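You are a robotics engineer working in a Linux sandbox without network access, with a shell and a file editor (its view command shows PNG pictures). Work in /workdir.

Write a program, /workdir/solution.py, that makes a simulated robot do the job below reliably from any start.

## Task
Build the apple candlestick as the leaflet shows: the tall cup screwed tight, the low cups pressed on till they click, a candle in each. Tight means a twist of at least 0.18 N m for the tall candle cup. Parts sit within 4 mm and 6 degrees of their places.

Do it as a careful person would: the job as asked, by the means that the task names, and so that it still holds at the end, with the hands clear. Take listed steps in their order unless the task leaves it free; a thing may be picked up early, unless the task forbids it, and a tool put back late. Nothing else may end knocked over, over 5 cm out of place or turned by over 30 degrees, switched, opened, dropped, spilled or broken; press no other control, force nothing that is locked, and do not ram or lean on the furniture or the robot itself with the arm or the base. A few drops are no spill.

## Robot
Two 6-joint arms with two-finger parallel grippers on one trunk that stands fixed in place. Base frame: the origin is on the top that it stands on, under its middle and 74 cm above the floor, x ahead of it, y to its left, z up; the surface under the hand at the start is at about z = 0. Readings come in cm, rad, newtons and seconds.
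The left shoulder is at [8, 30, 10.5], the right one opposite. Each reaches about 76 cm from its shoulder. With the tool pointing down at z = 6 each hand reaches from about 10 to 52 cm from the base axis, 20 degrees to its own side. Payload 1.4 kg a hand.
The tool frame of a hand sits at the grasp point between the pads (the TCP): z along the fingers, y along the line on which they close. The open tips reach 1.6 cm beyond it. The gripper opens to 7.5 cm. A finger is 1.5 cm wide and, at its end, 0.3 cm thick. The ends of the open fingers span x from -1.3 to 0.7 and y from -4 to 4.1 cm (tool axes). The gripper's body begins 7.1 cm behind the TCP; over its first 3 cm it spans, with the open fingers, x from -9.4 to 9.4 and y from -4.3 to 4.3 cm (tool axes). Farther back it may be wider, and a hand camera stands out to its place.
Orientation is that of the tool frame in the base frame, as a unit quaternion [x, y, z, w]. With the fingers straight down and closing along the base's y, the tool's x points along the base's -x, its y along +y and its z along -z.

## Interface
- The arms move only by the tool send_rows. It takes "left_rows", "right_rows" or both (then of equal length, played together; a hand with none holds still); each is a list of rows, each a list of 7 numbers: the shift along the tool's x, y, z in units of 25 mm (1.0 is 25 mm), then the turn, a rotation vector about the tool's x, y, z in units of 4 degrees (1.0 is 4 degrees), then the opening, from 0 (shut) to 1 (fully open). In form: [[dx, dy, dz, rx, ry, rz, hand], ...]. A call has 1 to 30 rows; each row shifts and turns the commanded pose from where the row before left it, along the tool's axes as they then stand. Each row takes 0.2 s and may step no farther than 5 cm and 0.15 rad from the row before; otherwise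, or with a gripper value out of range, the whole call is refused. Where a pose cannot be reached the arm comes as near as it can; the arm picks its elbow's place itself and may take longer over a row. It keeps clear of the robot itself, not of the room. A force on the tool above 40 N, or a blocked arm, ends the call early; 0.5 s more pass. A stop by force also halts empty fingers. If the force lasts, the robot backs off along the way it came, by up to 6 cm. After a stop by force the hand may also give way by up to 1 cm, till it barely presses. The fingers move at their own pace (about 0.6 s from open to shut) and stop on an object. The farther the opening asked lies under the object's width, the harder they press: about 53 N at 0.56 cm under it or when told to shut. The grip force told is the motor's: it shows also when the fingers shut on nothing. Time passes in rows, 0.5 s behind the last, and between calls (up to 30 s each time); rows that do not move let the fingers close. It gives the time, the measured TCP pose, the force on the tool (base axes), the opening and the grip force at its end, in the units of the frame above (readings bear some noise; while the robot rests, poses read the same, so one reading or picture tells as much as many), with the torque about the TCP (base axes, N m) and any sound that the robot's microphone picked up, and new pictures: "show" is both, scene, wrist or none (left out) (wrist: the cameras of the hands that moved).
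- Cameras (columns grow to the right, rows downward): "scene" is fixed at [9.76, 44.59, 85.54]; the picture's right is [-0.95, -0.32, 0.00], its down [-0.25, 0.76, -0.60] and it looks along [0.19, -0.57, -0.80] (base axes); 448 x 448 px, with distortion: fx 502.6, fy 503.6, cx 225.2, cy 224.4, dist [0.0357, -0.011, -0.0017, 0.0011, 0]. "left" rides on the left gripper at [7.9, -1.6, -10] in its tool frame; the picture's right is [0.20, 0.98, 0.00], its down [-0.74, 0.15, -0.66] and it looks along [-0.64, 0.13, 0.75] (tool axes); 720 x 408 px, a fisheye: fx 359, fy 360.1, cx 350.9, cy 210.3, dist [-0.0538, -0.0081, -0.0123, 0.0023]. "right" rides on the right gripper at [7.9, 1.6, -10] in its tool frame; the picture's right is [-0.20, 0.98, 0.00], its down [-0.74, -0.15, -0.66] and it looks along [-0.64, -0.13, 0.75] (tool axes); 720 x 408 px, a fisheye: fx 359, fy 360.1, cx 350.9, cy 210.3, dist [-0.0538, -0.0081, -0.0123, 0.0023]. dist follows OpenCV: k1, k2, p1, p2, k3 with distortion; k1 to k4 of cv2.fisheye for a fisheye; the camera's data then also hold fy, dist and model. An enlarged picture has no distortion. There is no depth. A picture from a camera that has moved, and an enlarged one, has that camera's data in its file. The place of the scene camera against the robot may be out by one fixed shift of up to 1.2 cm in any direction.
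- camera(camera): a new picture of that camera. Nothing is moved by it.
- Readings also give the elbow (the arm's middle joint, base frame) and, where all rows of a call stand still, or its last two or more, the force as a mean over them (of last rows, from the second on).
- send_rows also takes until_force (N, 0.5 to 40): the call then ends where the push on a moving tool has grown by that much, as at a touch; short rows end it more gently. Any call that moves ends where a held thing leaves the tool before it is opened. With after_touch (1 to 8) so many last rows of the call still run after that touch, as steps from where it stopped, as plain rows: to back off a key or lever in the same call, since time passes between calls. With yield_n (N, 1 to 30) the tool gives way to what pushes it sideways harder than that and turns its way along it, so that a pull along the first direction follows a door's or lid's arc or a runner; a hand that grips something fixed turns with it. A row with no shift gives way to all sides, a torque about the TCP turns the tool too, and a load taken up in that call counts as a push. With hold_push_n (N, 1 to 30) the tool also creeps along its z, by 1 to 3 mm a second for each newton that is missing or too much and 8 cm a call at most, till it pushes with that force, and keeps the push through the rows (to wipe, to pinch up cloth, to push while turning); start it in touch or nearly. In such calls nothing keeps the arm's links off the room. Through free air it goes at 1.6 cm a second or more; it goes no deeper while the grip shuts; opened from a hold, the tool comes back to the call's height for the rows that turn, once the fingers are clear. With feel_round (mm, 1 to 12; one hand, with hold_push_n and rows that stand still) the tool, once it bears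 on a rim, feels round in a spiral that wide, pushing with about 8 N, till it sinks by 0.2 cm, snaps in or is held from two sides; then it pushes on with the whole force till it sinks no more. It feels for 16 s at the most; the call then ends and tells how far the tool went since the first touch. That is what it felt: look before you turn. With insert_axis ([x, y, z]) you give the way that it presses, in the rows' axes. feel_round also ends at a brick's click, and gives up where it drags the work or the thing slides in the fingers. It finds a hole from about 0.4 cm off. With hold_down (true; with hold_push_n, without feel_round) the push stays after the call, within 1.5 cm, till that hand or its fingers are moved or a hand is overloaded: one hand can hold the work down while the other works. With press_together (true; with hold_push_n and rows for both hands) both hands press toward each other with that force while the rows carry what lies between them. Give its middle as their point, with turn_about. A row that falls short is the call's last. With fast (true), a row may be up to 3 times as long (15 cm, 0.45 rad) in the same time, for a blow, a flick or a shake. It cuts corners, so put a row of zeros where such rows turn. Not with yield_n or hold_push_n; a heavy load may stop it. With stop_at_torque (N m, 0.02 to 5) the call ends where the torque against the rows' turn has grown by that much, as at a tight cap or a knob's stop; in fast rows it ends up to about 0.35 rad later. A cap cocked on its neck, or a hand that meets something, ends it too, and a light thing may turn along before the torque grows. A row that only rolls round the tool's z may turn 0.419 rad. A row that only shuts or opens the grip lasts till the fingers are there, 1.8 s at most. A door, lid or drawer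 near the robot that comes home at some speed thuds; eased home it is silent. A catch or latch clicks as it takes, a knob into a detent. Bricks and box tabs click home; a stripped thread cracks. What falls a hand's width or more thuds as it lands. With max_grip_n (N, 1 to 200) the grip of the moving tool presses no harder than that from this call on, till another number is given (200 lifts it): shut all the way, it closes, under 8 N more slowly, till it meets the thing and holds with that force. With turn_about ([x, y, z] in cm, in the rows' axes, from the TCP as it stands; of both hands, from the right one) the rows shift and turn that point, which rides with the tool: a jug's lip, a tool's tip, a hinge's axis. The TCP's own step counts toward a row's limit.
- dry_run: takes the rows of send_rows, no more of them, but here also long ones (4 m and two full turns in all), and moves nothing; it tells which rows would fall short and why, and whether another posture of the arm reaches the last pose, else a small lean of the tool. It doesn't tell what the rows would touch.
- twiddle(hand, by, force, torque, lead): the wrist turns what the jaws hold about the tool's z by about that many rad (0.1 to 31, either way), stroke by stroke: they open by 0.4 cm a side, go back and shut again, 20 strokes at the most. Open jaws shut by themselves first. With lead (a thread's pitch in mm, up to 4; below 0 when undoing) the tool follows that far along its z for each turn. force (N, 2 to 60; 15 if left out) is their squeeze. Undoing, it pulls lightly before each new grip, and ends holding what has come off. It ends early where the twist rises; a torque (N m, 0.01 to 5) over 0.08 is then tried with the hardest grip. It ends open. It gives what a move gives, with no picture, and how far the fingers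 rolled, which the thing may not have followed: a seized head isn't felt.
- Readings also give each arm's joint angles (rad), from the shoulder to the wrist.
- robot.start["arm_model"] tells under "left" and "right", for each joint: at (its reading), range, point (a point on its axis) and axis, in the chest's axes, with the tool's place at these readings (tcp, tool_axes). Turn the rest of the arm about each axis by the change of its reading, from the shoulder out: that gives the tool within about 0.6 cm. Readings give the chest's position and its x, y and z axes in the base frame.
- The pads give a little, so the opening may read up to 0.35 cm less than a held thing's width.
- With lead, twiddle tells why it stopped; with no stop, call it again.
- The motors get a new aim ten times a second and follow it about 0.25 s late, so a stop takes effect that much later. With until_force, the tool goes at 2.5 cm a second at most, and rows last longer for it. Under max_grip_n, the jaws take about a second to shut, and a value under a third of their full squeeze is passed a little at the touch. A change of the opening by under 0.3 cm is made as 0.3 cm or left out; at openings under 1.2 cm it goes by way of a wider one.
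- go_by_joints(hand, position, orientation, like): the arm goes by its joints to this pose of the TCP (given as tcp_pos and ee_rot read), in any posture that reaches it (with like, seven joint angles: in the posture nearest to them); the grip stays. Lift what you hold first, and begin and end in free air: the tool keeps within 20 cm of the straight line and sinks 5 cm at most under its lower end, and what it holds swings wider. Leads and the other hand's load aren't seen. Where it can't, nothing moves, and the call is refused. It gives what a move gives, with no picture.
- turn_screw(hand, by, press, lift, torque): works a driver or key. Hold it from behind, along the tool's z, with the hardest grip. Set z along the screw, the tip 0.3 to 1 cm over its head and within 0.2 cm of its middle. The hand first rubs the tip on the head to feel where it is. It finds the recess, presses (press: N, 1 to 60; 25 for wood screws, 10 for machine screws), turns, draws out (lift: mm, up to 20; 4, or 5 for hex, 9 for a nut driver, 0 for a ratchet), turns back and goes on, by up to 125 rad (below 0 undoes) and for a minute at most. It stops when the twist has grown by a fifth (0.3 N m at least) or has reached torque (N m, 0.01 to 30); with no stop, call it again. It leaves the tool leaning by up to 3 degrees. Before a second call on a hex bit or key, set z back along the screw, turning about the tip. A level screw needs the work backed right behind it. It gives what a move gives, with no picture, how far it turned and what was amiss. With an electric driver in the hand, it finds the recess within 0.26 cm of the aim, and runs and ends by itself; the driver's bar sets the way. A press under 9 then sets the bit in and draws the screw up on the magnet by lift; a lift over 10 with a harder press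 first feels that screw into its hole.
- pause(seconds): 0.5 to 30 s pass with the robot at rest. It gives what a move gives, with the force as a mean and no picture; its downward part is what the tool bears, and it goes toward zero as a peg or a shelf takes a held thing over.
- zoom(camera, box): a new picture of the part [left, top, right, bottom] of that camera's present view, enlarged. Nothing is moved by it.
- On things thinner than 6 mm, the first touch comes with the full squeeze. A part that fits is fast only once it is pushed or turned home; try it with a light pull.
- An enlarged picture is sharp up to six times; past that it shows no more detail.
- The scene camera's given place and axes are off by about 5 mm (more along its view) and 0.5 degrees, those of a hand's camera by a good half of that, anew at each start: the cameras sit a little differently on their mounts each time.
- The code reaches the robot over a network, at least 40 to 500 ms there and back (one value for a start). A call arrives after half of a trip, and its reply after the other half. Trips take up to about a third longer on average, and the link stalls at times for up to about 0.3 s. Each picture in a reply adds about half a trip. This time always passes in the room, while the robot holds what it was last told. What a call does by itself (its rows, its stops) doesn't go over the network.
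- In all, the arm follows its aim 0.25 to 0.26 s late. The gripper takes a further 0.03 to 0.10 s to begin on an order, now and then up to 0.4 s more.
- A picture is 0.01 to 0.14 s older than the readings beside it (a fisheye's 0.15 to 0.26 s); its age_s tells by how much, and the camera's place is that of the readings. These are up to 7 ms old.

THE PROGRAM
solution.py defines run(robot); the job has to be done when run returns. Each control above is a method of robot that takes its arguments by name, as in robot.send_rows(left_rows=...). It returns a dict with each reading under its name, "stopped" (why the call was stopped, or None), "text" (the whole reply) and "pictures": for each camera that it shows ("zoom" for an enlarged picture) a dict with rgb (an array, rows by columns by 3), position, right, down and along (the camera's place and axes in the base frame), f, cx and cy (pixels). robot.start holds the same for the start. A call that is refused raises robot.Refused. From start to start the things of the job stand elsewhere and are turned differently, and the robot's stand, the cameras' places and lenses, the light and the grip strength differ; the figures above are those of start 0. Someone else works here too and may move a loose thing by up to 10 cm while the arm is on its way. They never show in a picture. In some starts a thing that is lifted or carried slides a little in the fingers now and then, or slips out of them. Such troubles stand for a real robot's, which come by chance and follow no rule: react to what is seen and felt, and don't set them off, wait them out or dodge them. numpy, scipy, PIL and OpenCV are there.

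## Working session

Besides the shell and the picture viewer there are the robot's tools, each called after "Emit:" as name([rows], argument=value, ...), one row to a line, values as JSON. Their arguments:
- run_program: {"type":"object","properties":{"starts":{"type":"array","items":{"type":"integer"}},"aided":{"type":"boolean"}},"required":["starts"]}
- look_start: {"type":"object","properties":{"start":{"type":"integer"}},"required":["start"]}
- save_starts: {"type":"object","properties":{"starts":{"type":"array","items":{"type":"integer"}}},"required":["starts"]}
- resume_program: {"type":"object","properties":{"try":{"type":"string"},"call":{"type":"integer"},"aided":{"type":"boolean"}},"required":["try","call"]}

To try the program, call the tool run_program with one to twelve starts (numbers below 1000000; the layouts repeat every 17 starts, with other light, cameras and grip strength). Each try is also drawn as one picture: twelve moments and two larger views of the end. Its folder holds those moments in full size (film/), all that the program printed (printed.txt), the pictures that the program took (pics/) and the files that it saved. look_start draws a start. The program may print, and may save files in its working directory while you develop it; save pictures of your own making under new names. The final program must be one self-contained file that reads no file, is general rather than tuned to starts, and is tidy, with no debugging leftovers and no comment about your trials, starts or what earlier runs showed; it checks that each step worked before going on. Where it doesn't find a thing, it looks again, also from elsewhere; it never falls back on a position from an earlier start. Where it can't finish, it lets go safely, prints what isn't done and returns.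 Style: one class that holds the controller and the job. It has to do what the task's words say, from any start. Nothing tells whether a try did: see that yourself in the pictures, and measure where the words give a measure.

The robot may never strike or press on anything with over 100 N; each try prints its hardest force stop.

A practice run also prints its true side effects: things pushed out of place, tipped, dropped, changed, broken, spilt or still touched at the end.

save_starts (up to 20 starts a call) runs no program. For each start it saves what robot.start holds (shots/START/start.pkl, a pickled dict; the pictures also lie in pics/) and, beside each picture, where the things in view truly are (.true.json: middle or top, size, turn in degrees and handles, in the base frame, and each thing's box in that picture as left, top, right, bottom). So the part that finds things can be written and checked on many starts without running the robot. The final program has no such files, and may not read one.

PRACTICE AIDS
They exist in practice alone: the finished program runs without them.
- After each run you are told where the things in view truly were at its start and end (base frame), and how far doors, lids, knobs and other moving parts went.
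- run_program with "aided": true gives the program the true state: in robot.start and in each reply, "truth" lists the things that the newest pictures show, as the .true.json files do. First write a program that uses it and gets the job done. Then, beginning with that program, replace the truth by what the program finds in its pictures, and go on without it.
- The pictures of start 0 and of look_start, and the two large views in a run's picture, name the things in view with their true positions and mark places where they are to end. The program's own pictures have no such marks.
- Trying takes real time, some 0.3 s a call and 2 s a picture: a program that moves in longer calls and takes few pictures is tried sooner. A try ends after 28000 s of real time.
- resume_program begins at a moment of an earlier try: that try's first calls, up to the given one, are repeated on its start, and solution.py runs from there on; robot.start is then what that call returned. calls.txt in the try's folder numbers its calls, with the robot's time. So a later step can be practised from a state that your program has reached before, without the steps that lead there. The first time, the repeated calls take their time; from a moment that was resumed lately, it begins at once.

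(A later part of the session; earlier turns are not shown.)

Emit:
run_program(starts=[204,205,206,207,208,209,210,211], aided=false)

```text
start 204: the program ran to its end; ended at 3055 s after 1152 calls; force stops 0; side effects: none; picture: runs/033_start204/film.png
truly, at the start (base frame, cm): candlestick foot middle [38.0, -3.0, 9.1], turned -90.0 degrees; red apple bead middle [26.5, 28.7, 3.5], turned -170.0 degrees; long candle arm middle [44.5, 17.0, 2.5], turned -90.0 degrees; yellow apple bead middle [23.3, 7.4, 3.5], turned -91.0 degrees; short candle arm middle [37.5, 17.0, 2.5], turned -90.0 degrees; short candle middle [38.5, -17.0, 6.2], turned -90.0 degrees; short candle middle [38.5, -22.5, 6.2], turned -90.0 degrees; short candle middle [38.5, -28.1, 6.2], turned -92.0 degrees; short candle middle [44.5, -19.7, 6.2], turned -90.0 degrees; short candle middle [44.5, -25.2, 6.2], turned -90.0 degrees; tall candle cup middle [20.6, -1.5, 1.7], turned 106.0 degrees; low candle cup middle [33.0, -14.5, 2.9], turned -90.0 degrees; low candle cup middle [33.0, -21.5, 2.9], turned -90.0 degrees; low candle cup middle [23.1, -29.3, 2.9], turned 159.0 degrees; low candle cup middle [23.7, -20.6, 2.9], turned -54.0 degrees; candlestick work board middle [36.0, -3.0, 1.5], turned -90.0 degrees
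truly, at the end (base frame, cm): candlestick foot middle [38.0, -2.8, 9.1], turned -94.0 degrees; red apple bead middle [37.9, -2.8, 5.7], turned -89.0 degrees; long candle arm middle [37.9, -2.8, 9.2], turned -95.0 degrees; yellow apple bead middle [38.0, -2.8, 11.9], turned -155.0 degrees; short candle arm middle [38.0, -2.8, 15.4], turned -6.0 degrees; short candle middle [31.8, -2.2, 22.2], turned -110.0 degrees; short candle middle [37.1, -11.6, 16.0], turned -122.0 degrees; short candle middle [44.2, -3.4, 22.2], turned -102.0 degrees; short candle middle [38.8, 5.9, 16.0], turned -106.0 degrees; short candle middle [37.9, -2.8, 23.9], turned -94.0 degrees; tall candle cup middle [38.0, -2.8, 18.3], turned 139.0 degrees; low candle cup middle [37.1, -11.6, 11.3], turned -50.0 degrees; low candle cup middle [44.2, -3.4, 17.5], turned 23.0 degrees; low candle cup middle [31.8, -2.2, 17.5], turned 111.0 degrees; low candle cup middle [38.8, 5.9, 11.3], turned 14.0 degrees; candlestick leaflet middle [60.8, -7.5, 13.3], turned -91.0 degrees
The candlestick is built.

start 205: the program ran to its end; ended at 2769 s after 1197 calls; force stops 0; side effects: none; picture: runs/033_start205/film.png
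truly, at the start (base frame, cm): candlestick foot middle [38.0, -3.0, 9.1], turned -90.0 degrees; red apple bead middle [27.8, 24.4, 3.5], turned 93.0 degrees; long candle arm middle [44.5, 17.0, 2.5], turned -90.0 degrees; yellow apple bead middle [23.2, 10.9, 3.5], turned -153.0 degrees; short candle arm middle [37.5, 17.0, 2.5], turned -90.0 degrees; short candle middle [38.5, -17.0, 6.2], turned -90.0 degrees; short candle middle [38.5, -22.5, 6.2], turned -90.0 degrees; short candle middle [38.5, -28.1, 6.2], turned -94.0 degrees; short candle middle [44.5, -19.7, 6.2], turned -90.0 degrees; short candle middle [44.5, -25.2, 6.2], turned -90.0 degrees; tall candle cup middle [24.6, -30.9, 2.9], turned 57.0 degrees; low candle cup middle [33.0, -14.5, 2.9], turned -90.0 degrees; low candle cup middle [33.0, -21.5, 2.9], turned -90.0 degrees; low candle cup middle [26.8, -17.2, 2.9], turned -54.0 degrees; low candle cup middle [25.9, -8.3, 2.9], turned 136.0 degrees; candlestick work board middle [36.0, -3.0, 1.5], turned -90.0 degrees
truly, at the end (base frame, cm): candlestick foot middle [37.8, -3.7, 9.1], turned -97.0 degrees; red apple bead middle [37.8, -3.7, 5.7], turned 72.0 degrees; long candle arm middle [37.8, -3.7, 9.2], turned -97.0 degrees; yellow apple bead middle [37.9, -3.7, 11.9], turned 173.0 degrees; short candle arm middle [37.8, -3.7, 15.4], turned -8.0 degrees; short candle middle [31.7, -2.9, 22.2], turned -119.0 degrees; short candle middle [39.0, 5.0, 16.0], turned -130.0 degrees; short candle middle [44.0, -4.6, 22.2], turned -114.0 degrees; short candle middle [36.8, -12.4, 16.0], turned -63.0 degrees; short candle middle [37.8, -3.6, 23.9], turned -88.0 degrees; tall candle cup middle [37.8, -3.7, 18.3], turned -129.0 degrees; low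 candle cup middle [31.7, -2.9, 17.5], turned -87.0 degrees; low candle cup middle [36.7, -12.5, 11.3], turned -69.0 degrees; low candle cup middle [38.9, 5.0, 11.3], turned -10.0 degrees; low candle cup middle [44.0, -4.6, 17.5], turned 52.0 degrees; candlestick work board middle [36.0, -3.1, 1.5], turned -90.0 degrees
The candlestick is built.

start 206: the program ran to its end; ended at 3086 s after 1176 calls; force stops 0; side effects: none; picture: runs/033_start206/film.png
truly, at the start (base frame, cm): candlestick foot middle [32.6, 2.0, 9.1], turned -88.0 degrees; red apple bead middle [3.3, 10.9, 2.6], turned -142.0 degrees; long candle arm middle [38.5, 22.2, 2.5], turned -88.0 degrees; yellow apple bead middle [25.3, 17.3, 3.5], turned -14.0 degrees; short candle arm middle [31.5, 22.0, 2.5], turned -88.0 degrees; short candle middle [33.5, -11.9, 6.2], turned -88.0 degrees; short candle middle [33.7, -17.4, 6.2], turned -88.0 degrees; short candle middle [33.9, -22.9, 6.2], turned -88.0 degrees; short candle middle [39.6, -14.5, 6.2], turned -88.0 degrees; short candle middle [39.8, -19.9, 6.2], turned -88.0 degrees; tall candle cup middle [19.9, 1.1, 2.9], turned 149.0 degrees; low candle cup middle [28.0, -9.6, 2.9], turned -88.0 degrees; low candle cup middle [28.2, -16.6, 2.9], turned -88.0 degrees; low candle cup middle [16.8, -24.8, 1.8], turned -101.0 degrees; low candle cup middle [33.0, -31.6, 1.8], turned -171.0 degrees; candlestick work board middle [30.6, 2.0, 1.5], turned -88.0 degrees
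truly, at the end (base frame, cm): candlestick foot middle [32.5, 1.5, 9.1], turned -93.0 degrees; red apple bead middle [32.4, 1.5, 5.7], turned 161.0 degrees; long candle arm middle [32.4, 1.6, 9.2], turned -94.0 degrees; yellow apple bead middle [32.4, 1.6, 11.9], turned 1.0 degrees; short candle arm middle [32.5, 1.5, 15.4], turned -4.0 degrees; short candle middle [26.3, 2.0, 22.2], turned -123.0 degrees; short candle middle [33.0, 10.3, 16.0], turned -132.0 degrees; short candle middle [38.6, 1.0, 22.2], turned -112.0 degrees; short candle middle [31.8, -7.2, 16.0], turned -98.0 degrees; short candle middle [32.4, 1.5, 23.9], turned -90.0 degrees; tall candle cup middle [32.5, 1.5, 18.3], turned 171.0 degrees; low candle cup middle [31.9, -7.2, 11.3], turned -48.0 degrees; low candle cup middle [33.0, 10.3, 11.3], turned -48.0 degrees; low candle cup middle [26.3, 2.0, 17.5], turned -35.0 degrees; low candle cup middle [38.6, 1.0, 17.5], turned -7.0 degrees; right fifth garden window middle [83.0, 41.8, 22.9], turned to 0.0 degrees (shut 0.0, open 70.0)
truly, parts that move: right fifth garden window turns from 0 (shut) to 70 (open) degrees: 0 at the start, 0 to 0 on the way, 0 at the end
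The candlestick is built.

start 207: the program ran to its end; ended at 3012 s after 1266 calls; force stops 0; side effects: none; picture: runs/033_start207/film.png
truly, at the start (base frame, cm): candlestick foot middle [38.0, 2.0, 9.1], turned -90.0 degrees; red apple bead middle [30.0, 27.3, 3.5], turned -166.0 degrees; long candle arm middle [44.5, 22.0, 2.5], turned -90.0 degrees; yellow apple bead middle [13.8, -10.1, 2.3], turned -121.0 degrees; short candle arm middle [37.5, 22.0, 2.5], turned -90.0 degrees; short candle middle [38.5, -12.0, 6.2], turned -90.0 degrees; short candle middle [38.5, -17.5, 6.2], turned -90.0 degrees; short candle middle [38.5, -23.0, 6.2], turned -90.0 degrees; short candle middle [44.5, -14.7, 6.2], turned -90.0 degrees; short candle middle [44.5, -20.2, 6.2], turned -90.0 degrees; tall candle cup middle [47.0, -24.5, 2.9], turned 105.0 degrees; low candle cup middle [34.0, -11.0, 2.9], turned 87.0 degrees; low candle cup middle [33.0, -16.5, 2.9], turned -90.0 degrees; low candle cup middle [23.1, 6.6, 2.9], turned -40.0 degrees; low candle cup middle [24.5, -26.3, 2.9], turned -98.0 degrees; candlestick work board middle [36.0, 2.0, 1.5], turned -90.0 degrees
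truly, at the end (base frame, cm): candlestick foot middle [38.3, 1.6, 9.1], turned -94.0 degrees; red apple bead middle [38.2, 1.7, 5.7], turned 151.0 degrees; long candle arm middle [38.3, 1.6, 9.2], turned -93.0 degrees; yellow apple bead middle [38.3, 1.6, 11.9], turned -123.0 degrees; short candle arm middle [38.2, 1.6, 15.4], turned -5.0 degrees; short candle middle [32.1, 2.2, 22.2], turned -109.0 degrees; short candle middle [38.7, 10.4, 16.0], turned -127.0 degrees; short candle middle [44.4, 1.1, 22.2], turned -108.0 degrees; short candle middle [37.8, -7.2, 16.0], turned -93.0 degrees; short candle middle [38.3, 1.7, 23.9], turned -100.0 degrees; tall candle cup middle [38.3, 1.6, 18.3], turned -108.0 degrees; low candle cup middle [32.0, 2.2, 17.5], turned 115.0 degrees; low candle cup middle [37.8, -7.2, 11.3], turned -60.0 degrees; low candle cup middle [44.4, 1.1, 17.5], turned -25.0 degrees; low candle cup middle [38.7, 10.4, 11.3], turned -63.0 degrees; candlestick leaflet middle [63.6, 9.1, 13.3], turned -86.0 degrees
The candlestick is built.

start 208: the program ran to its end; ended at 2749 s after 1208 calls; force stops 0; side effects: none; picture: runs/033_start208/film.png
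truly, at the start (base frame, cm): candlestick foot middle [37.8, 3.4, 9.1], turned -89.0 degrees; red apple bead middle [24.2, 34.7, 3.5], turned 37.0 degrees; long candle arm middle [44.0, 23.5, 2.5], turned -89.0 degrees; yellow apple bead middle [25.0, 19.6, 3.5], turned -94.0 degrees; short candle arm middle [37.0, 23.3, 2.5], turned -89.0 degrees; short candle middle [38.5, -10.6, 6.2], turned -89.0 degrees; short candle middle [38.6, -16.1, 6.2], turned -89.0 degrees; short candle middle [38.7, -21.6, 6.2], turned -89.0 degrees; short candle middle [44.5, -13.2, 6.2], turned -89.0 degrees; short candle middle [44.6, -18.7, 6.2], turned -89.0 degrees; tall candle cup middle [26.9, -30.3, 2.4], turned -70.0 degrees; low candle cup middle [33.0, -8.2, 2.9], turned -89.0 degrees; low candle cup middle [33.1, -15.2, 2.9], turned -89.0 degrees; low candle cup middle [27.2, -15.0, 2.9], turned 120.0 degrees; low candle cup middle [21.4, 1.6, 1.7], turned -173.0 degrees; candlestick work board middle [35.8, 3.3, 1.5], turned -89.0 degrees
truly, at the end (base frame, cm): candlestick foot middle [38.0, 2.8, 9.1], turned -96.0 degrees; red apple bead middle [38.1, 2.8, 5.7], turned -8.0 degrees; long candle arm middle [38.0, 2.8, 9.2], turned -96.0 degrees; yellow apple bead middle [38.0, 2.7, 11.9], turned -122.0 degrees; short candle arm middle [38.1, 2.7, 15.4], turned -7.0 degrees; short candle middle [31.9, 3.5, 22.2], turned -125.0 degrees; short candle middle [38.9, 11.5, 16.0], turned -115.0 degrees; short candle middle [44.3, 2.0, 22.2], turned -97.0 degrees; short candle middle [37.2, -6.0, 16.0], turned -87.0 degrees; short candle middle [38.1, 2.8, 23.9], turned -81.0 degrees; tall candle cup middle [38.0, 2.8, 18.3], turned -119.0 degrees; low candle cup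 middle [31.9, 3.5, 17.5], turned -70.0 degrees; low candle cup middle [37.2, -6.0, 11.3], turned -79.0 degrees; low candle cup middle [44.2, 2.0, 17.5], turned 151.0 degrees; low candle cup middle [38.9, 11.5, 11.3], turned -112.0 degrees; candlestick work board middle [35.8, 3.3, 1.5], turned -89.0 degrees
The candlestick is built.

start 209: the program ran to its end; ended at 3353 s after 1338 calls; force stops 0; side effects: none; picture: runs/033_start209/film.png
truly, at the start (base frame, cm): candlestick foot middle [32.7, 12.5, 9.1], turned -88.0 degrees; red apple bead middle [17.6, 17.7, 3.5], turned -53.0 degrees; long candle arm middle [38.5, 32.7, 2.5], turned -88.0 degrees; yellow apple bead middle [9.0, 8.2, 2.3], turned -101.0 degrees; short candle arm middle [31.5, 32.5, 2.5], turned -88.0 degrees; short candle middle [33.7, -1.5, 6.2], turned -88.0 degrees; short candle middle [33.9, -7.0, 6.2], turned -88.0 degrees; short candle middle [34.0, -12.4, 6.2], turned -88.0 degrees; short candle middle [39.8, -4.0, 6.2], turned -88.0 degrees; short candle middle [40.0, -9.4, 6.2], turned -88.0 degrees; tall candle cup middle [34.0, -17.7, 2.9], turned -179.0 degrees; low candle cup middle [28.1, 0.9, 2.9], turned -88.0 degrees; low candle cup middle [38.5, 1.8, 2.9], turned 165.0 degrees; low candle cup middle [20.2, -16.5, 2.9], turned -70.0 degrees; low candle cup middle [39.5, -17.5, 2.9], turned 5.0 degrees; candlestick work board middle [30.7, 12.5, 1.5], turned -88.0 degrees
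truly, at the end (base frame, cm): candlestick foot middle [33.0, 12.2, 9.1], turned -92.0 degrees; red apple bead middle [33.0, 12.3, 5.7], turned -38.0 degrees; long candle arm middle [33.0, 12.2, 9.2], turned 87.0 degrees; yellow apple bead middle [33.0, 12.1, 11.9], turned -83.0 degrees; short candle arm middle [33.0, 12.2, 15.4], turned -4.0 degrees; short candle middle [26.9, 12.6, 22.2], turned -120.0 degrees; short candle middle [39.2, 11.7, 22.2], turned -111.0 degrees; short candle middle [33.0, 12.1, 23.9], turned -91.0 degrees; short candle middle [33.5, 21.0, 16.0], turned -84.0 degrees; short candle middle [32.5, 3.4, 16.0], turned -78.0 degrees; tall candle cup middle [33.0, 12.2, 18.3], turned -160.0 degrees; low candle cup middle [33.5, 21.0, 11.3], turned -102.0 degrees; low candle cup middle [26.8, 12.6, 17.5], turned 168.0 degrees; low candle cup middle [39.2, 11.8, 17.5], turned -8.0 degrees; low candle cup middle [32.4, 3.4, 11.3], turned 27.0 degrees; candlestick work board middle [30.7, 12.4, 1.5], turned -88.0 degrees
The candlestick is built.

start 210: the program ran to its end; ended at 3974 s after 1482 calls; force stops 0; side effects: none; picture: runs/033_start210/film.png
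truly, at the start (base frame, cm): candlestick foot middle [34.0, 6.5, 9.1], turned 85.0 degrees; red apple bead middle [14.7, 22.1, 2.3], turned -104.0 degrees; long candle arm middle [45.5, 29.7, 2.5], turned 89.0 degrees; yellow apple bead middle [27.9, 44.0, 2.7], turned -178.0 degrees; short candle arm middle [37.5, 27.0, 2.5], turned -90.0 degrees; short candle middle [38.5, -7.0, 6.2], turned -90.0 degrees; short candle middle [38.5, -12.5, 6.2], turned -90.0 degrees; short candle middle [38.5, -18.0, 6.2], turned -90.0 degrees; short candle middle [44.5, -9.7, 6.2], turned -90.0 degrees; short candle middle [44.5, -15.2, 6.2], turned -90.0 degrees; tall candle cup middle [31.6, -12.6, 2.9], turned -75.0 degrees; low candle cup middle [33.0, -4.5, 2.9], turned -90.0 degrees; low candle cup middle [44.7, -4.5, 2.9], turned -177.0 degrees; low candle cup middle [52.2, -17.4, 1.7], turned 2.0 degrees; low candle cup middle [25.1, -26.7, 1.8], turned 177.0 degrees; candlestick work board middle [36.0, 7.0, 1.5], turned -90.0 degrees
truly, at the end (base frame, cm): candlestick foot middle [33.9, 6.1, 9.1], turned 81.0 degrees; red apple bead middle [33.9, 6.1, 5.7], turned -74.0 degrees; long candle arm middle [33.9, 6.1, 9.2], turned -99.0 degrees; yellow apple bead middle [33.9, 6.0, 11.9], turned 35.0 degrees; short candle arm middle [33.9, 6.0, 15.4], turned -10.0 degrees; short candle middle [27.7, 7.1, 22.2], turned -101.0 degrees; short candle middle [33.8, 6.1, 23.9], turned -95.0 degrees; short candle middle [40.0, 5.0, 22.2], turned -102.0 degrees; short candle middle [35.3, 14.7, 16.0], turned 17.0 degrees; short candle middle [32.5, -2.7, 16.0], turned -61.0 degrees; tall candle cup middle [33.9, 6.1, 18.3], turned -141.0 degrees; low candle cup middle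 [32.5, -2.6, 11.3], turned -106.0 degrees; low candle cup middle [35.3, 14.7, 11.3], turned -88.0 degrees; low candle cup middle [27.8, 7.1, 17.5], turned -11.0 degrees; low candle cup middle [40.0, 5.0, 17.5], turned -18.0 degrees; candlestick work board middle [36.0, 6.9, 1.5], turned -90.0 degrees
truly, parts that move: left sixth garden window turns from 0 (shut) to 70 (open) degrees: 0 at the start, 0 to 0 on the way, 0 at the end
Trying again, as the left arm stopped short: out of reach.
Trying again, as the short bar isn't where it was.
The candlestick is built.

start 211: the program ran to its end; ended at 3369 s after 1325 calls; force stops 0; side effects: none; picture: runs/033_start211/film.png
truly, at the start (base frame, cm): candlestick foot middle [33.0, 7.0, 9.1], turned -90.0 degrees; red apple bead middle [23.3, 35.9, 3.5], turned -65.0 degrees; long candle arm middle [39.5, 27.0, 2.5], turned -90.0 degrees; yellow apple bead middle [10.2, 1.1, 2.3], turned -55.0 degrees; short candle arm middle [32.5, 27.0, 2.5], turned -90.0 degrees; short candle middle [33.5, -7.0, 6.2], turned -90.0 degrees; short candle middle [33.5, -12.5, 6.2], turned -90.0 degrees; short candle middle [33.5, -18.0, 6.2], turned -90.0 degrees; short candle middle [39.5, -9.7, 6.2], turned -90.0 degrees; short candle middle [39.5, -15.2, 6.2], turned -90.0 degrees; tall candle cup middle [15.6, -30.0, 1.7], turned 4.0 degrees; low candle cup middle [28.0, -4.5, 2.9], turned -90.0 degrees; low candle cup middle [28.0, -11.5, 2.9], turned -90.0 degrees; low candle cup middle [13.7, -17.2, 1.7], turned 105.0 degrees; low candle cup middle [16.3, -6.5, 1.7], turned -164.0 degrees; candlestick work board middle [31.0, 7.0, 1.5], turned -90.0 degrees
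truly, at the end (base frame, cm): candlestick foot middle [32.8, 7.1, 9.1], turned -98.0 degrees; red apple bead middle [32.8, 7.1, 5.7], turned -140.0 degrees; long candle arm middle [32.8, 7.1, 9.2], turned -99.0 degrees; yellow apple bead middle [32.8, 7.0, 11.9], turned -105.0 degrees; short candle arm middle [32.8, 7.0, 15.4], turned -10.0 degrees; short candle middle [26.7, 8.1, 22.2], turned -96.0 degrees; short candle middle [38.8, 6.0, 22.2], turned -119.0 degrees; short candle middle [32.8, 7.1, 23.9], turned -85.0 degrees; short candle middle [34.2, 15.8, 16.0], turned -101.0 degrees; short candle middle [31.4, -1.7, 16.0], turned -58.0 degrees; tall candle cup middle [32.8, 7.1, 18.3], turned 106.0 degrees; low candle cup middle [31.4, -1.6, 11.3], turned -87.0 degrees; low candle cup middle [34.1, 15.7, 11.3], turned -82.0 degrees; low candle cup middle [26.6, 8.1, 17.5], turned -105.0 degrees; low candle cup middle [38.9, 6.0, 17.5], turned -67.0 degrees; candlestick leaflet middle [59.7, 8.4, 13.3], turned -90.0 degrees
Trying again, as the right arm stopped short: out of reach.
The candlestick is built.
```

```bash
cd /workdir; ls runs | grep 033; cmp solution.py runs/033_start204/solution.py && echo same; for s in 204 205 206 207 208 209 210 211; do echo $s clicks $(grep -ci click runs/033_start$s/calls.txt) cracks $(grep -ci crack runs/033_start$s/calls.txt) thuds $(grep -ci thud runs/033_start$s/calls.txt); done; sed -n '300,303p' runs/033_start204/calls.txt | cut -c1-300; du -sh runs/033_*/pics | head -3
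```

```text
033_start204
033_start205
033_start206
033_start207
033_start208
033_start209
033_start210
033_start211
same
204 clicks 0 cracks 0 thuds 0
205 clicks 0 cracks 0 thuds 0
206 clicks 0 cracks 0 thuds 0
207 clicks 0 cracks 0 thuds 0
208 clicks 0 cracks 0 thuds 0
209 clicks 0 cracks 0 thuds 0
210 clicks 0 cracks 0 thuds 0
211 clicks 0 cracks 0 thuds 0
300 916.2 s send_rows
301 918.4 s send_rows
302 920.0 s send_rows
303 920.4 s zoom
190M	runs/033_start204/pics
203M	runs/033_start205/pics
200M	runs/033_start206/pics
```

View /workdir/runs/033_start210/film.png

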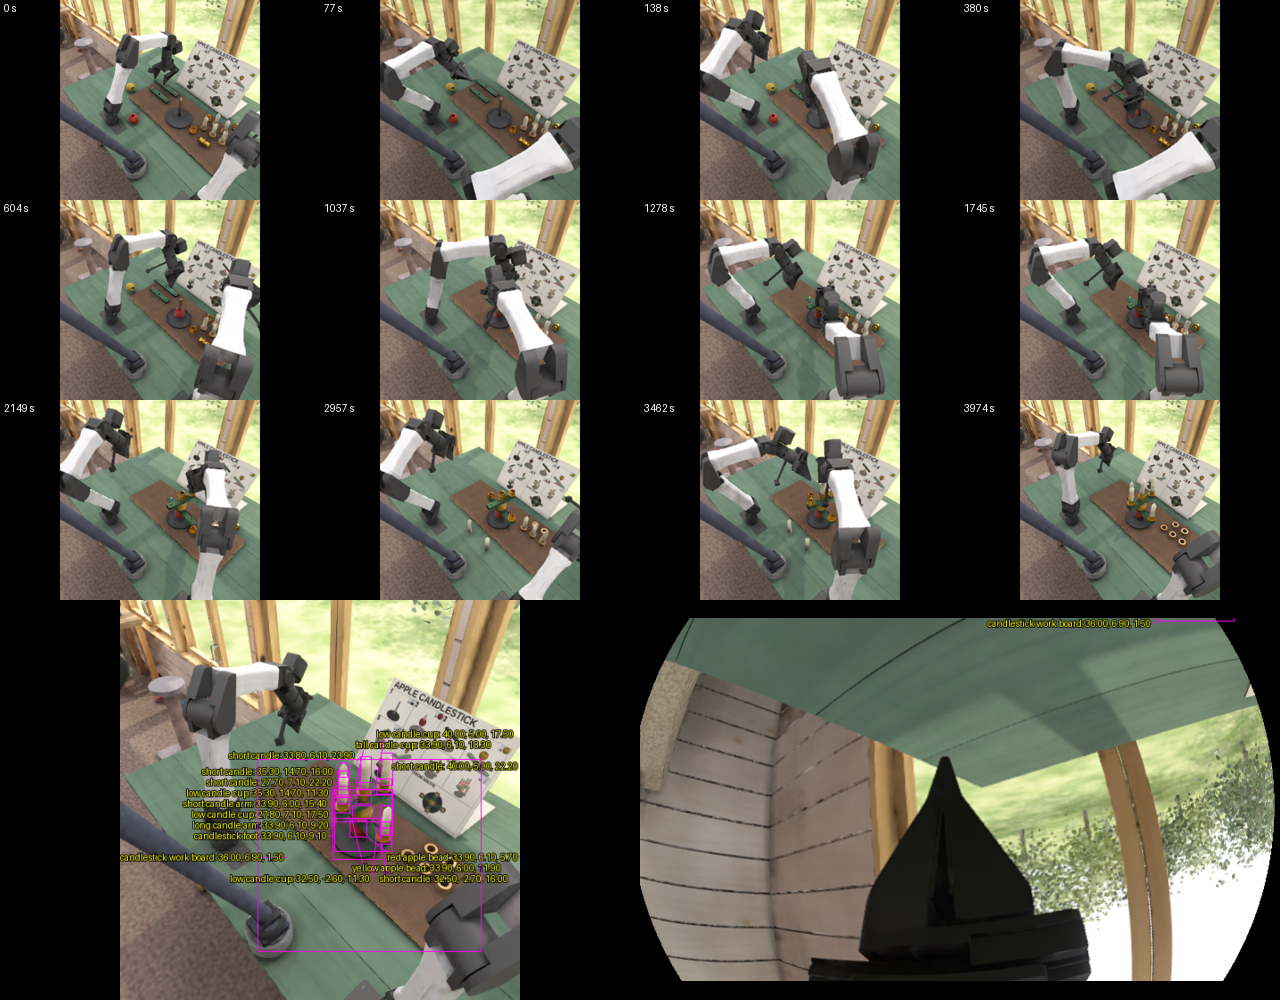

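View /workdir/start0/pics/000_scene.png

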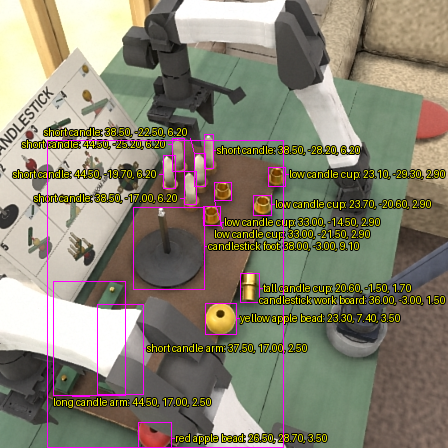

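```bash
cd /workdir; rm -rf runs/033_start20[4-9]/pics runs/033_start211/pics; pgrep -af python | head; free -m | head -2
```

```text
               total        used        free      shared  buff/cache   available
Mem:            3984         323        3718          13         132        3660
```

Emit:
run_program(starts=[212,213,214,215,216,217,218,219], aided=false)

```text
start 212: the program ran to its end; ended at 2831 s after 1241 calls; force stops 0; side effects: none; picture: runs/034_start212/film.png
truly, at the start (base frame, cm): candlestick foot middle [38.0, -3.0, 9.1], turned -90.0 degrees; red apple bead middle [25.0, 19.5, 3.5], turned -115.0 degrees; long candle arm middle [44.5, 17.0, 2.5], turned -90.0 degrees; yellow apple bead middle [28.5, 12.0, 3.5], turned -90.0 degrees; short candle arm middle [37.5, 17.0, 2.5], turned -90.0 degrees; short candle middle [38.5, -17.0, 6.2], turned -90.0 degrees; short candle middle [38.5, -22.5, 6.2], turned -90.0 degrees; short candle middle [38.5, -27.9, 6.2], turned -90.0 degrees; short candle middle [44.5, -19.7, 6.2], turned -90.0 degrees; short candle middle [44.5, -25.2, 6.2], turned -90.0 degrees; tall candle cup middle [25.0, -5.6, 2.9], turned -38.0 degrees; low candle cup middle [33.0, -14.5, 2.9], turned -90.0 degrees; low candle cup middle [33.0, -21.5, 2.9], turned -90.0 degrees; low candle cup middle [27.2, 4.8, 2.9], turned -150.0 degrees; low candle cup middle [20.9, -23.2, 1.7], turned 9.0 degrees; candlestick work board middle [36.0, -3.0, 1.5], turned -90.0 degrees
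truly, at the end (base frame, cm): candlestick foot middle [37.8, -3.3, 9.1], turned -97.0 degrees; red apple bead middle [37.8, -3.3, 5.7], turned -123.0 degrees; long candle arm middle [37.8, -3.2, 9.2], turned -97.0 degrees; yellow apple bead middle [37.7, -3.3, 11.9], turned -108.0 degrees; short candle arm middle [37.7, -3.3, 15.4], turned -8.0 degrees; short candle middle [31.6, -2.5, 22.2], turned -125.0 degrees; short candle middle [37.7, -3.3, 23.9], turned -99.0 degrees; short candle middle [43.8, -4.1, 22.2], turned -95.0 degrees; short candle middle [36.7, -12.0, 16.0], turned -114.0 degrees; short candle middle [38.9, 5.5, 16.0], turned -53.0 degrees; tall candle cup middle [37.8, -3.3, 18.3], turned -129.0 degrees; low candle cup middle [31.6, -2.4, 17.5], turned -96.0 degrees; low candle cup middle [43.9, -4.2, 17.5], turned -7.0 degrees; low candle cup middle [36.7, -12.0, 11.3], turned -173.0 degrees; low candle cup middle [38.9, 5.5, 11.3], turned 81.0 degrees; candlestick leaflet middle [62.3, -7.7, 13.3], turned -93.0 degrees
Trying again, as the candle isn't where it was.
The candlestick is built.

start 213: the program ran to its end; ended at 3168 s after 1306 calls; force stops 0; side effects: none; picture: runs/034_start213/film.png
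truly, at the start (base frame, cm): candlestick foot middle [33.3, -8.3, 9.1], turned -7.0 degrees; red apple bead middle [27.2, 19.4, 3.5], turned 31.0 degrees; long candle arm middle [44.5, 12.0, 2.5], turned -90.0 degrees; yellow apple bead middle [14.0, 7.5, 2.3], turned -156.0 degrees; short candle arm middle [37.5, 12.0, 2.5], turned -90.0 degrees; short candle middle [38.5, -22.0, 6.2], turned -90.0 degrees; short candle middle [38.5, -27.5, 6.2], turned -90.0 degrees; short candle middle [38.5, -33.0, 6.2], turned -90.0 degrees; short candle middle [44.5, -24.7, 6.2], turned -90.0 degrees; short candle middle [44.5, -30.2, 6.2], turned -90.0 degrees; tall candle cup middle [44.0, -35.0, 2.9], turned 125.0 degrees; low candle cup middle [45.8, -17.8, 2.9], turned -68.0 degrees; low candle cup middle [33.1, -28.0, 2.9], turned -13.0 degrees; low candle cup middle [21.8, -33.4, 1.7], turned 82.0 degrees; low candle cup middle [28.9, -20.7, 2.9], turned 38.0 degrees; candlestick work board middle [36.0, -8.0, 1.5], turned -90.0 degrees
truly, at the end (base frame, cm): candlestick foot middle [32.9, -8.9, 9.1], turned -13.0 degrees; red apple bead middle [32.8, -8.9, 5.7], turned 117.0 degrees; long candle arm middle [32.9, -8.9, 9.2], turned -104.0 degrees; yellow apple bead middle [32.9, -8.9, 11.9], turned -29.0 degrees; short candle arm middle [32.9, -8.9, 15.4], turned -15.0 degrees; short candle middle [26.8, -7.3, 22.2], turned -97.0 degrees; short candle middle [30.7, -17.4, 16.0], turned -94.0 degrees; short candle middle [32.9, -8.9, 23.9], turned -78.0 degrees; short candle middle [35.1, -0.4, 16.0], turned -109.0 degrees; short candle middle [38.8, -10.5, 22.2], turned -99.0 degrees; tall candle cup middle [32.9, -8.9, 18.3], turned -135.0 degrees; low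 candle cup middle [30.7, -17.4, 11.3], turned -107.0 degrees; low candle cup middle [38.8, -10.5, 17.5], turned 59.0 degrees; low candle cup middle [35.1, -0.4, 11.3], turned 48.0 degrees; low candle cup middle [26.9, -7.2, 17.5], turned -19.0 degrees; candlestick work board middle [35.9, -8.1, 1.5], turned -90.0 degrees
The candlestick is built.

start 214: the program ran to its end; ended at 2910 s after 1213 calls; force stops 0; side effects: none; picture: runs/034_start214/film.png
truly, at the start (base frame, cm): candlestick foot middle [37.9, 2.7, 9.1], turned -89.0 degrees; red apple bead middle [22.4, 33.0, 3.5], turned 3.0 degrees; long candle arm middle [43.9, 22.8, 2.5], turned -89.0 degrees; yellow apple bead middle [13.8, 9.6, 2.3], turned 150.0 degrees; short candle arm middle [36.9, 22.7, 2.5], turned -89.0 degrees; short candle middle [38.7, -11.3, 6.2], turned -89.0 degrees; short candle middle [38.8, -16.8, 6.2], turned -89.0 degrees; short candle middle [38.9, -22.3, 6.2], turned -89.0 degrees; short candle middle [44.7, -13.8, 6.2], turned -89.0 degrees; short candle middle [44.9, -19.3, 6.2], turned -89.0 degrees; tall candle cup middle [42.0, -28.1, 2.9], turned -155.0 degrees; low candle cup middle [45.8, -8.5, 2.9], turned -57.0 degrees; low candle cup middle [33.8, -9.0, 2.9], turned 36.0 degrees; low candle cup middle [19.7, 2.3, 1.7], turned -38.0 degrees; low candle cup middle [21.7, -18.6, 1.9], turned -159.0 degrees; candlestick work board middle [35.9, 2.7, 1.5], turned -89.0 degrees
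truly, at the end (base frame, cm): candlestick foot middle [37.5, 2.8, 9.1], turned -95.0 degrees; red apple bead middle [37.5, 2.8, 5.7], turned -167.0 degrees; long candle arm middle [37.4, 2.8, 9.2], turned -96.0 degrees; yellow apple bead middle [37.5, 2.8, 11.9], turned 96.0 degrees; short candle arm middle [37.5, 2.8, 15.4], turned -7.0 degrees; short candle middle [31.3, 3.5, 22.2], turned -109.0 degrees; short candle middle [38.4, 11.5, 16.0], turned -123.0 degrees; short candle middle [43.7, 2.1, 22.2], turned -97.0 degrees; short candle middle [36.5, -6.0, 16.0], turned -93.0 degrees; short candle middle [37.4, 2.8, 23.9], turned -92.0 degrees; tall candle cup middle [37.5, 2.8, 18.3], turned -146.0 degrees; low candle cup middle [36.6, -6.0, 11.3], turned -84.0 degrees; low candle cup middle [43.7, 2.1, 17.5], turned 81.0 degrees; low candle cup middle [31.3, 3.5, 17.5], turned -82.0 degrees; low candle cup middle [38.3, 11.5, 11.3], turned -94.0 degrees; candlestick work board middle [35.8, 2.6, 1.5], turned -89.0 degrees
Trying again, as the red bead isn't where it was.
The candlestick is built.

start 215: the program ran to its end; ended at 2981 s after 1212 calls; force stops 0; side effects: none; picture: runs/034_start215/film.png
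truly, at the start (base frame, cm): candlestick foot middle [38.0, 12.0, 9.1], turned -90.0 degrees; red apple bead middle [29.1, 38.7, 3.5], turned 93.0 degrees; long candle arm middle [44.5, 32.0, 2.5], turned -90.0 degrees; yellow apple bead middle [20.7, 37.5, 2.3], turned -44.0 degrees; short candle arm middle [37.5, 32.0, 2.5], turned -90.0 degrees; short candle middle [38.5, -2.0, 6.2], turned -90.0 degrees; short candle middle [38.5, -7.5, 6.2], turned -90.0 degrees; short candle middle [38.5, -13.0, 6.2], turned -90.0 degrees; short candle middle [44.5, -4.7, 6.2], turned -90.0 degrees; short candle middle [44.5, -10.2, 6.2], turned -90.0 degrees; tall candle cup middle [22.7, -11.9, 2.5], turned 169.0 degrees; low candle cup middle [33.0, 0.5, 2.9], turned -90.0 degrees; low candle cup middle [33.0, -6.5, 2.9], turned -90.0 degrees; low candle cup middle [33.4, -12.8, 2.9], turned 122.0 degrees; low candle cup middle [51.0, -16.9, 1.7], turned -100.0 degrees; candlestick work board middle [36.0, 12.0, 1.5], turned -90.0 degrees
truly, at the end (base frame, cm): candlestick foot middle [37.4, 12.0, 9.1], turned -95.0 degrees; red apple bead middle [37.4, 12.1, 5.7], turned -89.0 degrees; long candle arm middle [37.3, 12.0, 9.2], turned 85.0 degrees; yellow apple bead middle [37.3, 12.0, 11.9], turned -52.0 degrees; short candle arm middle [37.3, 12.0, 15.4], turned -7.0 degrees; short candle middle [31.2, 12.8, 22.2], turned -111.0 degrees; short candle middle [43.5, 11.3, 22.2], turned -102.0 degrees; short candle middle [37.3, 12.0, 23.9], turned -66.0 degrees; short candle middle [38.2, 20.8, 16.0], turned -89.0 degrees; short candle middle [36.5, 3.2, 16.0], turned -66.0 degrees; tall candle cup middle [37.4, 12.0, 18.3], turned 167.0 degrees; low candle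 cup middle [31.2, 12.7, 17.5], turned -82.0 degrees; low candle cup middle [43.5, 11.3, 17.5], turned -79.0 degrees; low candle cup middle [38.2, 20.7, 11.3], turned 127.0 degrees; low candle cup middle [36.5, 3.2, 11.3], turned -52.0 degrees; candlestick leaflet middle [60.9, 18.6, 13.3], turned -92.0 degrees
The candlestick is built.

start 216: the program ran to its end; ended at 3771 s after 1386 calls; force stops 0; side effects: none; picture: runs/034_start216/film.png
truly, at the start (base frame, cm): candlestick foot middle [33.0, -3.0, 9.1], turned -90.0 degrees; red apple bead middle [26.6, 27.4, 3.5], turned 98.0 degrees; long candle arm middle [39.5, 17.0, 2.5], turned -90.0 degrees; yellow apple bead middle [13.4, 17.3, 2.6], turned -99.0 degrees; short candle arm middle [32.5, 17.0, 2.5], turned -90.0 degrees; short candle middle [33.5, -17.0, 6.2], turned -90.0 degrees; short candle middle [33.5, -22.5, 6.2], turned -90.0 degrees; short candle middle [33.5, -28.0, 6.2], turned -90.0 degrees; short candle middle [39.5, -19.7, 6.2], turned -90.0 degrees; short candle middle [39.5, -25.0, 6.2], turned -89.0 degrees; tall candle cup middle [25.3, -27.7, 2.9], turned -163.0 degrees; low candle cup middle [28.0, -14.5, 2.9], turned -90.0 degrees; low candle cup middle [28.0, -21.5, 2.9], turned -90.0 degrees; low candle cup middle [16.8, -31.9, 1.7], turned 27.0 degrees; low candle cup middle [21.9, 1.1, 2.9], turned 38.0 degrees; candlestick work board middle [31.0, -3.0, 1.5], turned -90.0 degrees
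truly, at the end (base frame, cm): candlestick foot middle [32.7, -2.7, 9.1], turned -96.0 degrees; red apple bead middle [32.7, -2.8, 5.7], turned 55.0 degrees; long candle arm middle [32.7, -2.7, 9.2], turned -96.0 degrees; yellow apple bead middle [32.6, -2.7, 11.9], turned 29.0 degrees; short candle arm middle [32.7, -2.7, 15.4], turned -11.0 degrees; short candle middle [26.6, -1.5, 22.2], turned -118.0 degrees; short candle middle [31.7, -11.4, 16.0], turned -111.0 degrees; short candle middle [38.8, -3.9, 22.2], turned -98.0 degrees; short candle middle [33.7, 6.0, 16.0], turned -99.0 degrees; short candle middle [32.7, -2.8, 23.9], turned -90.0 degrees; tall candle cup middle [32.7, -2.7, 18.3], turned 177.0 degrees; low candle cup middle [33.7, 6.0, 11.3], turned -98.0 degrees; low candle cup middle [38.7, -4.0, 17.5], turned -56.0 degrees; low candle cup middle [26.6, -1.5, 17.5], turned -57.0 degrees; low candle cup middle [31.7, -11.5, 11.3], turned 53.0 degrees; right fifth garden window middle [83.0, 36.8, 22.9], turned to 0.0 degrees (shut 0.0, open 70.0)
truly, parts that move: right fifth garden window turns from 0 (shut) to 70 (open) degrees: 0 at the start, 0 to 0 on the way, 0 at the end
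Trying again, as the left arm stopped short: stopped in row 7 (left hand): the held thing left the tool; the commanded pose is now the measured one.
Trying again, as the low cup isn't where it was.
Trying again, as the right arm stopped short: out of reach.
The candlestick is built.

start 217: the program ran to its end; ended at 2975 s after 1219 calls; force stops 0; side effects: none; picture: runs/034_start217/film.png
truly, at the start (base frame, cm): candlestick foot middle [38.0, 12.0, 9.1], turned -90.0 degrees; red apple bead middle [26.4, 34.7, 3.5], turned 5.0 degrees; long candle arm middle [44.5, 32.0, 2.5], turned -90.0 degrees; yellow apple bead middle [28.5, 27.0, 3.5], turned -90.0 degrees; short candle arm middle [37.5, 32.0, 2.5], turned -90.0 degrees; short candle middle [38.5, -2.0, 6.2], turned -90.0 degrees; short candle middle [38.5, -7.5, 6.2], turned -90.0 degrees; short candle middle [38.5, -13.0, 6.2], turned -90.0 degrees; short candle middle [44.5, -4.7, 6.2], turned -90.0 degrees; short candle middle [44.5, -10.2, 6.2], turned -90.0 degrees; tall candle cup middle [29.9, -16.5, 2.9], turned 105.0 degrees; low candle cup middle [33.0, 0.5, 2.9], turned -90.0 degrees; low candle cup middle [44.5, 1.2, 2.9], turned 171.0 degrees; low candle cup middle [24.1, -6.7, 2.9], turned -161.0 degrees; low candle cup middle [26.4, 13.5, 2.9], turned 128.0 degrees; candlestick work board middle [36.0, 12.0, 1.5], turned -90.0 degrees
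truly, at the end (base frame, cm): candlestick foot middle [38.3, 11.8, 9.1], turned -93.0 degrees; red apple bead middle [38.4, 11.8, 5.7], turned -40.0 degrees; long candle arm middle [38.4, 11.9, 9.2], turned 85.0 degrees; yellow apple bead middle [38.2, 11.9, 11.9], turned -47.0 degrees; short candle arm middle [38.3, 11.8, 15.4], turned -5.0 degrees; short candle middle [32.1, 12.4, 22.2], turned -108.0 degrees; short candle middle [44.5, 11.3, 22.2], turned -120.0 degrees; short candle middle [38.3, 11.8, 23.9], turned -66.0 degrees; short candle middle [39.1, 20.6, 16.0], turned -88.0 degrees; short candle middle [37.6, 3.1, 16.0], turned -67.0 degrees; tall candle cup middle [38.3, 11.8, 18.3], turned -116.0 degrees; low candle cup middle [39.1, 20.6, 11.3], turned -94.0 degrees; low candle cup middle [32.1, 12.3, 17.5], turned 133.0 degrees; low candle cup middle [44.5, 11.3, 17.5], turned -128.0 degrees; low candle cup middle [37.6, 3.1, 11.3], turned 115.0 degrees; candlestick work board middle [36.1, 12.0, 1.5], turned -90.0 degrees
The candlestick is built.

start 218: the program ran to its end; ended at 3439 s after 1333 calls; force stops 0; side effects: none; picture: runs/034_start218/film.png
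truly, at the start (base frame, cm): candlestick foot middle [33.0, 7.0, 9.1], turned -90.0 degrees; red apple bead middle [16.0, 37.9, 2.6], turned 11.0 degrees; long candle arm middle [43.4, 6.6, 2.5], turned 89.0 degrees; yellow apple bead middle [10.1, 14.5, 2.3], turned -100.0 degrees; short candle arm middle [32.5, 27.0, 2.5], turned -90.0 degrees; short candle middle [33.5, -7.0, 6.2], turned -90.0 degrees; short candle middle [33.5, -12.5, 6.2], turned -90.0 degrees; short candle middle [33.5, -18.0, 6.2], turned -90.0 degrees; short candle middle [39.5, -9.7, 6.2], turned -90.0 degrees; short candle middle [39.5, -15.2, 6.2], turned -90.0 degrees; tall candle cup middle [35.7, -24.0, 2.9], turned 14.0 degrees; low candle cup middle [28.0, -4.5, 2.9], turned -90.0 degrees; low candle cup middle [28.0, -11.5, 2.9], turned -90.0 degrees; low candle cup middle [16.3, -3.4, 1.8], turned -48.0 degrees; low candle cup middle [16.7, -15.1, 1.7], turned -50.0 degrees; candlestick leaflet middle [57.4, 15.2, 13.3], turned -93.0 degrees
truly, at the end (base frame, cm): candlestick foot middle [31.9, 6.9, 9.1], turned -99.0 degrees; red apple bead middle [31.9, 6.8, 5.7], turned 118.0 degrees; long candle arm middle [31.9, 6.9, 9.2], turned 80.0 degrees; yellow apple bead middle [31.9, 6.9, 11.9], turned 179.0 degrees; short candle arm middle [31.9, 6.9, 15.4], turned -10.0 degrees; short candle middle [25.8, 8.0, 22.2], turned -122.0 degrees; short candle middle [38.0, 5.9, 22.2], turned -123.0 degrees; short candle middle [33.4, 15.5, 16.0], turned -55.0 degrees; short candle middle [30.4, -1.8, 16.0], turned -76.0 degrees; short candle middle [31.9, 6.9, 23.9], turned -94.0 degrees; tall candle cup middle [31.9, 6.9, 18.3], turned 121.0 degrees; low candle cup middle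 [30.4, -1.8, 11.3], turned -103.0 degrees; low candle cup middle [33.4, 15.5, 11.3], turned -55.0 degrees; low candle cup middle [25.8, 7.9, 17.5], turned -168.0 degrees; low candle cup middle [38.0, 5.9, 17.5], turned 55.0 degrees; candlestick leaflet middle [57.4, 15.2, 13.3], turned -93.0 degrees
The candlestick is built.

start 219: the program ran to its end; ended at 3111 s after 1280 calls; force stops 0; side effects: none; picture: runs/034_start219/film.png
truly, at the start (base frame, cm): candlestick foot middle [28.0, -3.0, 9.1], turned -90.0 degrees; red apple bead middle [18.4, 14.9, 3.5], turned -126.0 degrees; long candle arm middle [34.5, 17.0, 2.5], turned -90.0 degrees; yellow apple bead middle [14.7, 4.3, 3.5], turned -26.0 degrees; short candle arm middle [27.5, 17.0, 2.5], turned -90.0 degrees; short candle middle [28.5, -17.0, 6.2], turned -90.0 degrees; short candle middle [28.5, -22.5, 6.2], turned -90.0 degrees; short candle middle [28.5, -28.0, 6.2], turned -90.0 degrees; short candle middle [34.5, -19.7, 6.2], turned -90.0 degrees; short candle middle [34.5, -25.2, 6.2], turned -90.0 degrees; tall candle cup middle [23.8, -33.4, 2.9], turned -6.0 degrees; low candle cup middle [23.0, -14.5, 2.9], turned -90.0 degrees; low candle cup middle [34.3, -13.8, 2.9], turned 164.0 degrees; low candle cup middle [14.8, -8.6, 2.9], turned 120.0 degrees; low candle cup middle [35.0, -32.3, 2.9], turned 22.0 degrees; candlestick leaflet middle [55.0, -8.8, 13.3], turned -97.0 degrees
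truly, at the end (base frame, cm): candlestick foot middle [27.7, -2.3, 9.1], turned -94.0 degrees; red apple bead middle [27.7, -2.2, 5.7], turned 141.0 degrees; long candle arm middle [27.7, -2.3, 9.2], turned -95.0 degrees; yellow apple bead middle [27.7, -2.3, 11.9], turned -80.0 degrees; short candle arm middle [27.8, -2.3, 15.4], turned -5.0 degrees; short candle middle [27.0, -11.1, 16.0], turned -136.0 degrees; short candle middle [21.6, -1.8, 22.2], turned -101.0 degrees; short candle middle [28.5, 6.5, 16.0], turned -112.0 degrees; short candle middle [27.7, -2.3, 23.9], turned -81.0 degrees; short candle middle [34.0, -2.8, 22.2], turned -85.0 degrees; tall candle cup middle [27.7, -2.3, 18.3], turned 136.0 degrees; low candle cup middle [28.5, 6.5, 11.3], turned -105.0 degrees; low candle cup middle [27.0, -11.1, 11.3], turned 167.0 degrees; low candle cup middle [33.9, -2.8, 17.5], turned 154.0 degrees; low candle cup middle [21.6, -1.8, 17.5], turned 6.0 degrees; right fifth garden window middle [78.0, 36.8, 22.9], turned to 0.0 degrees (shut 0.0, open 70.0)
truly, parts that move: right fifth garden window turns from 0 (shut) to 70 (open) degrees: 0 at the start, 0 to 0 on the way, 0 at the end
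The candlestick is built.
```

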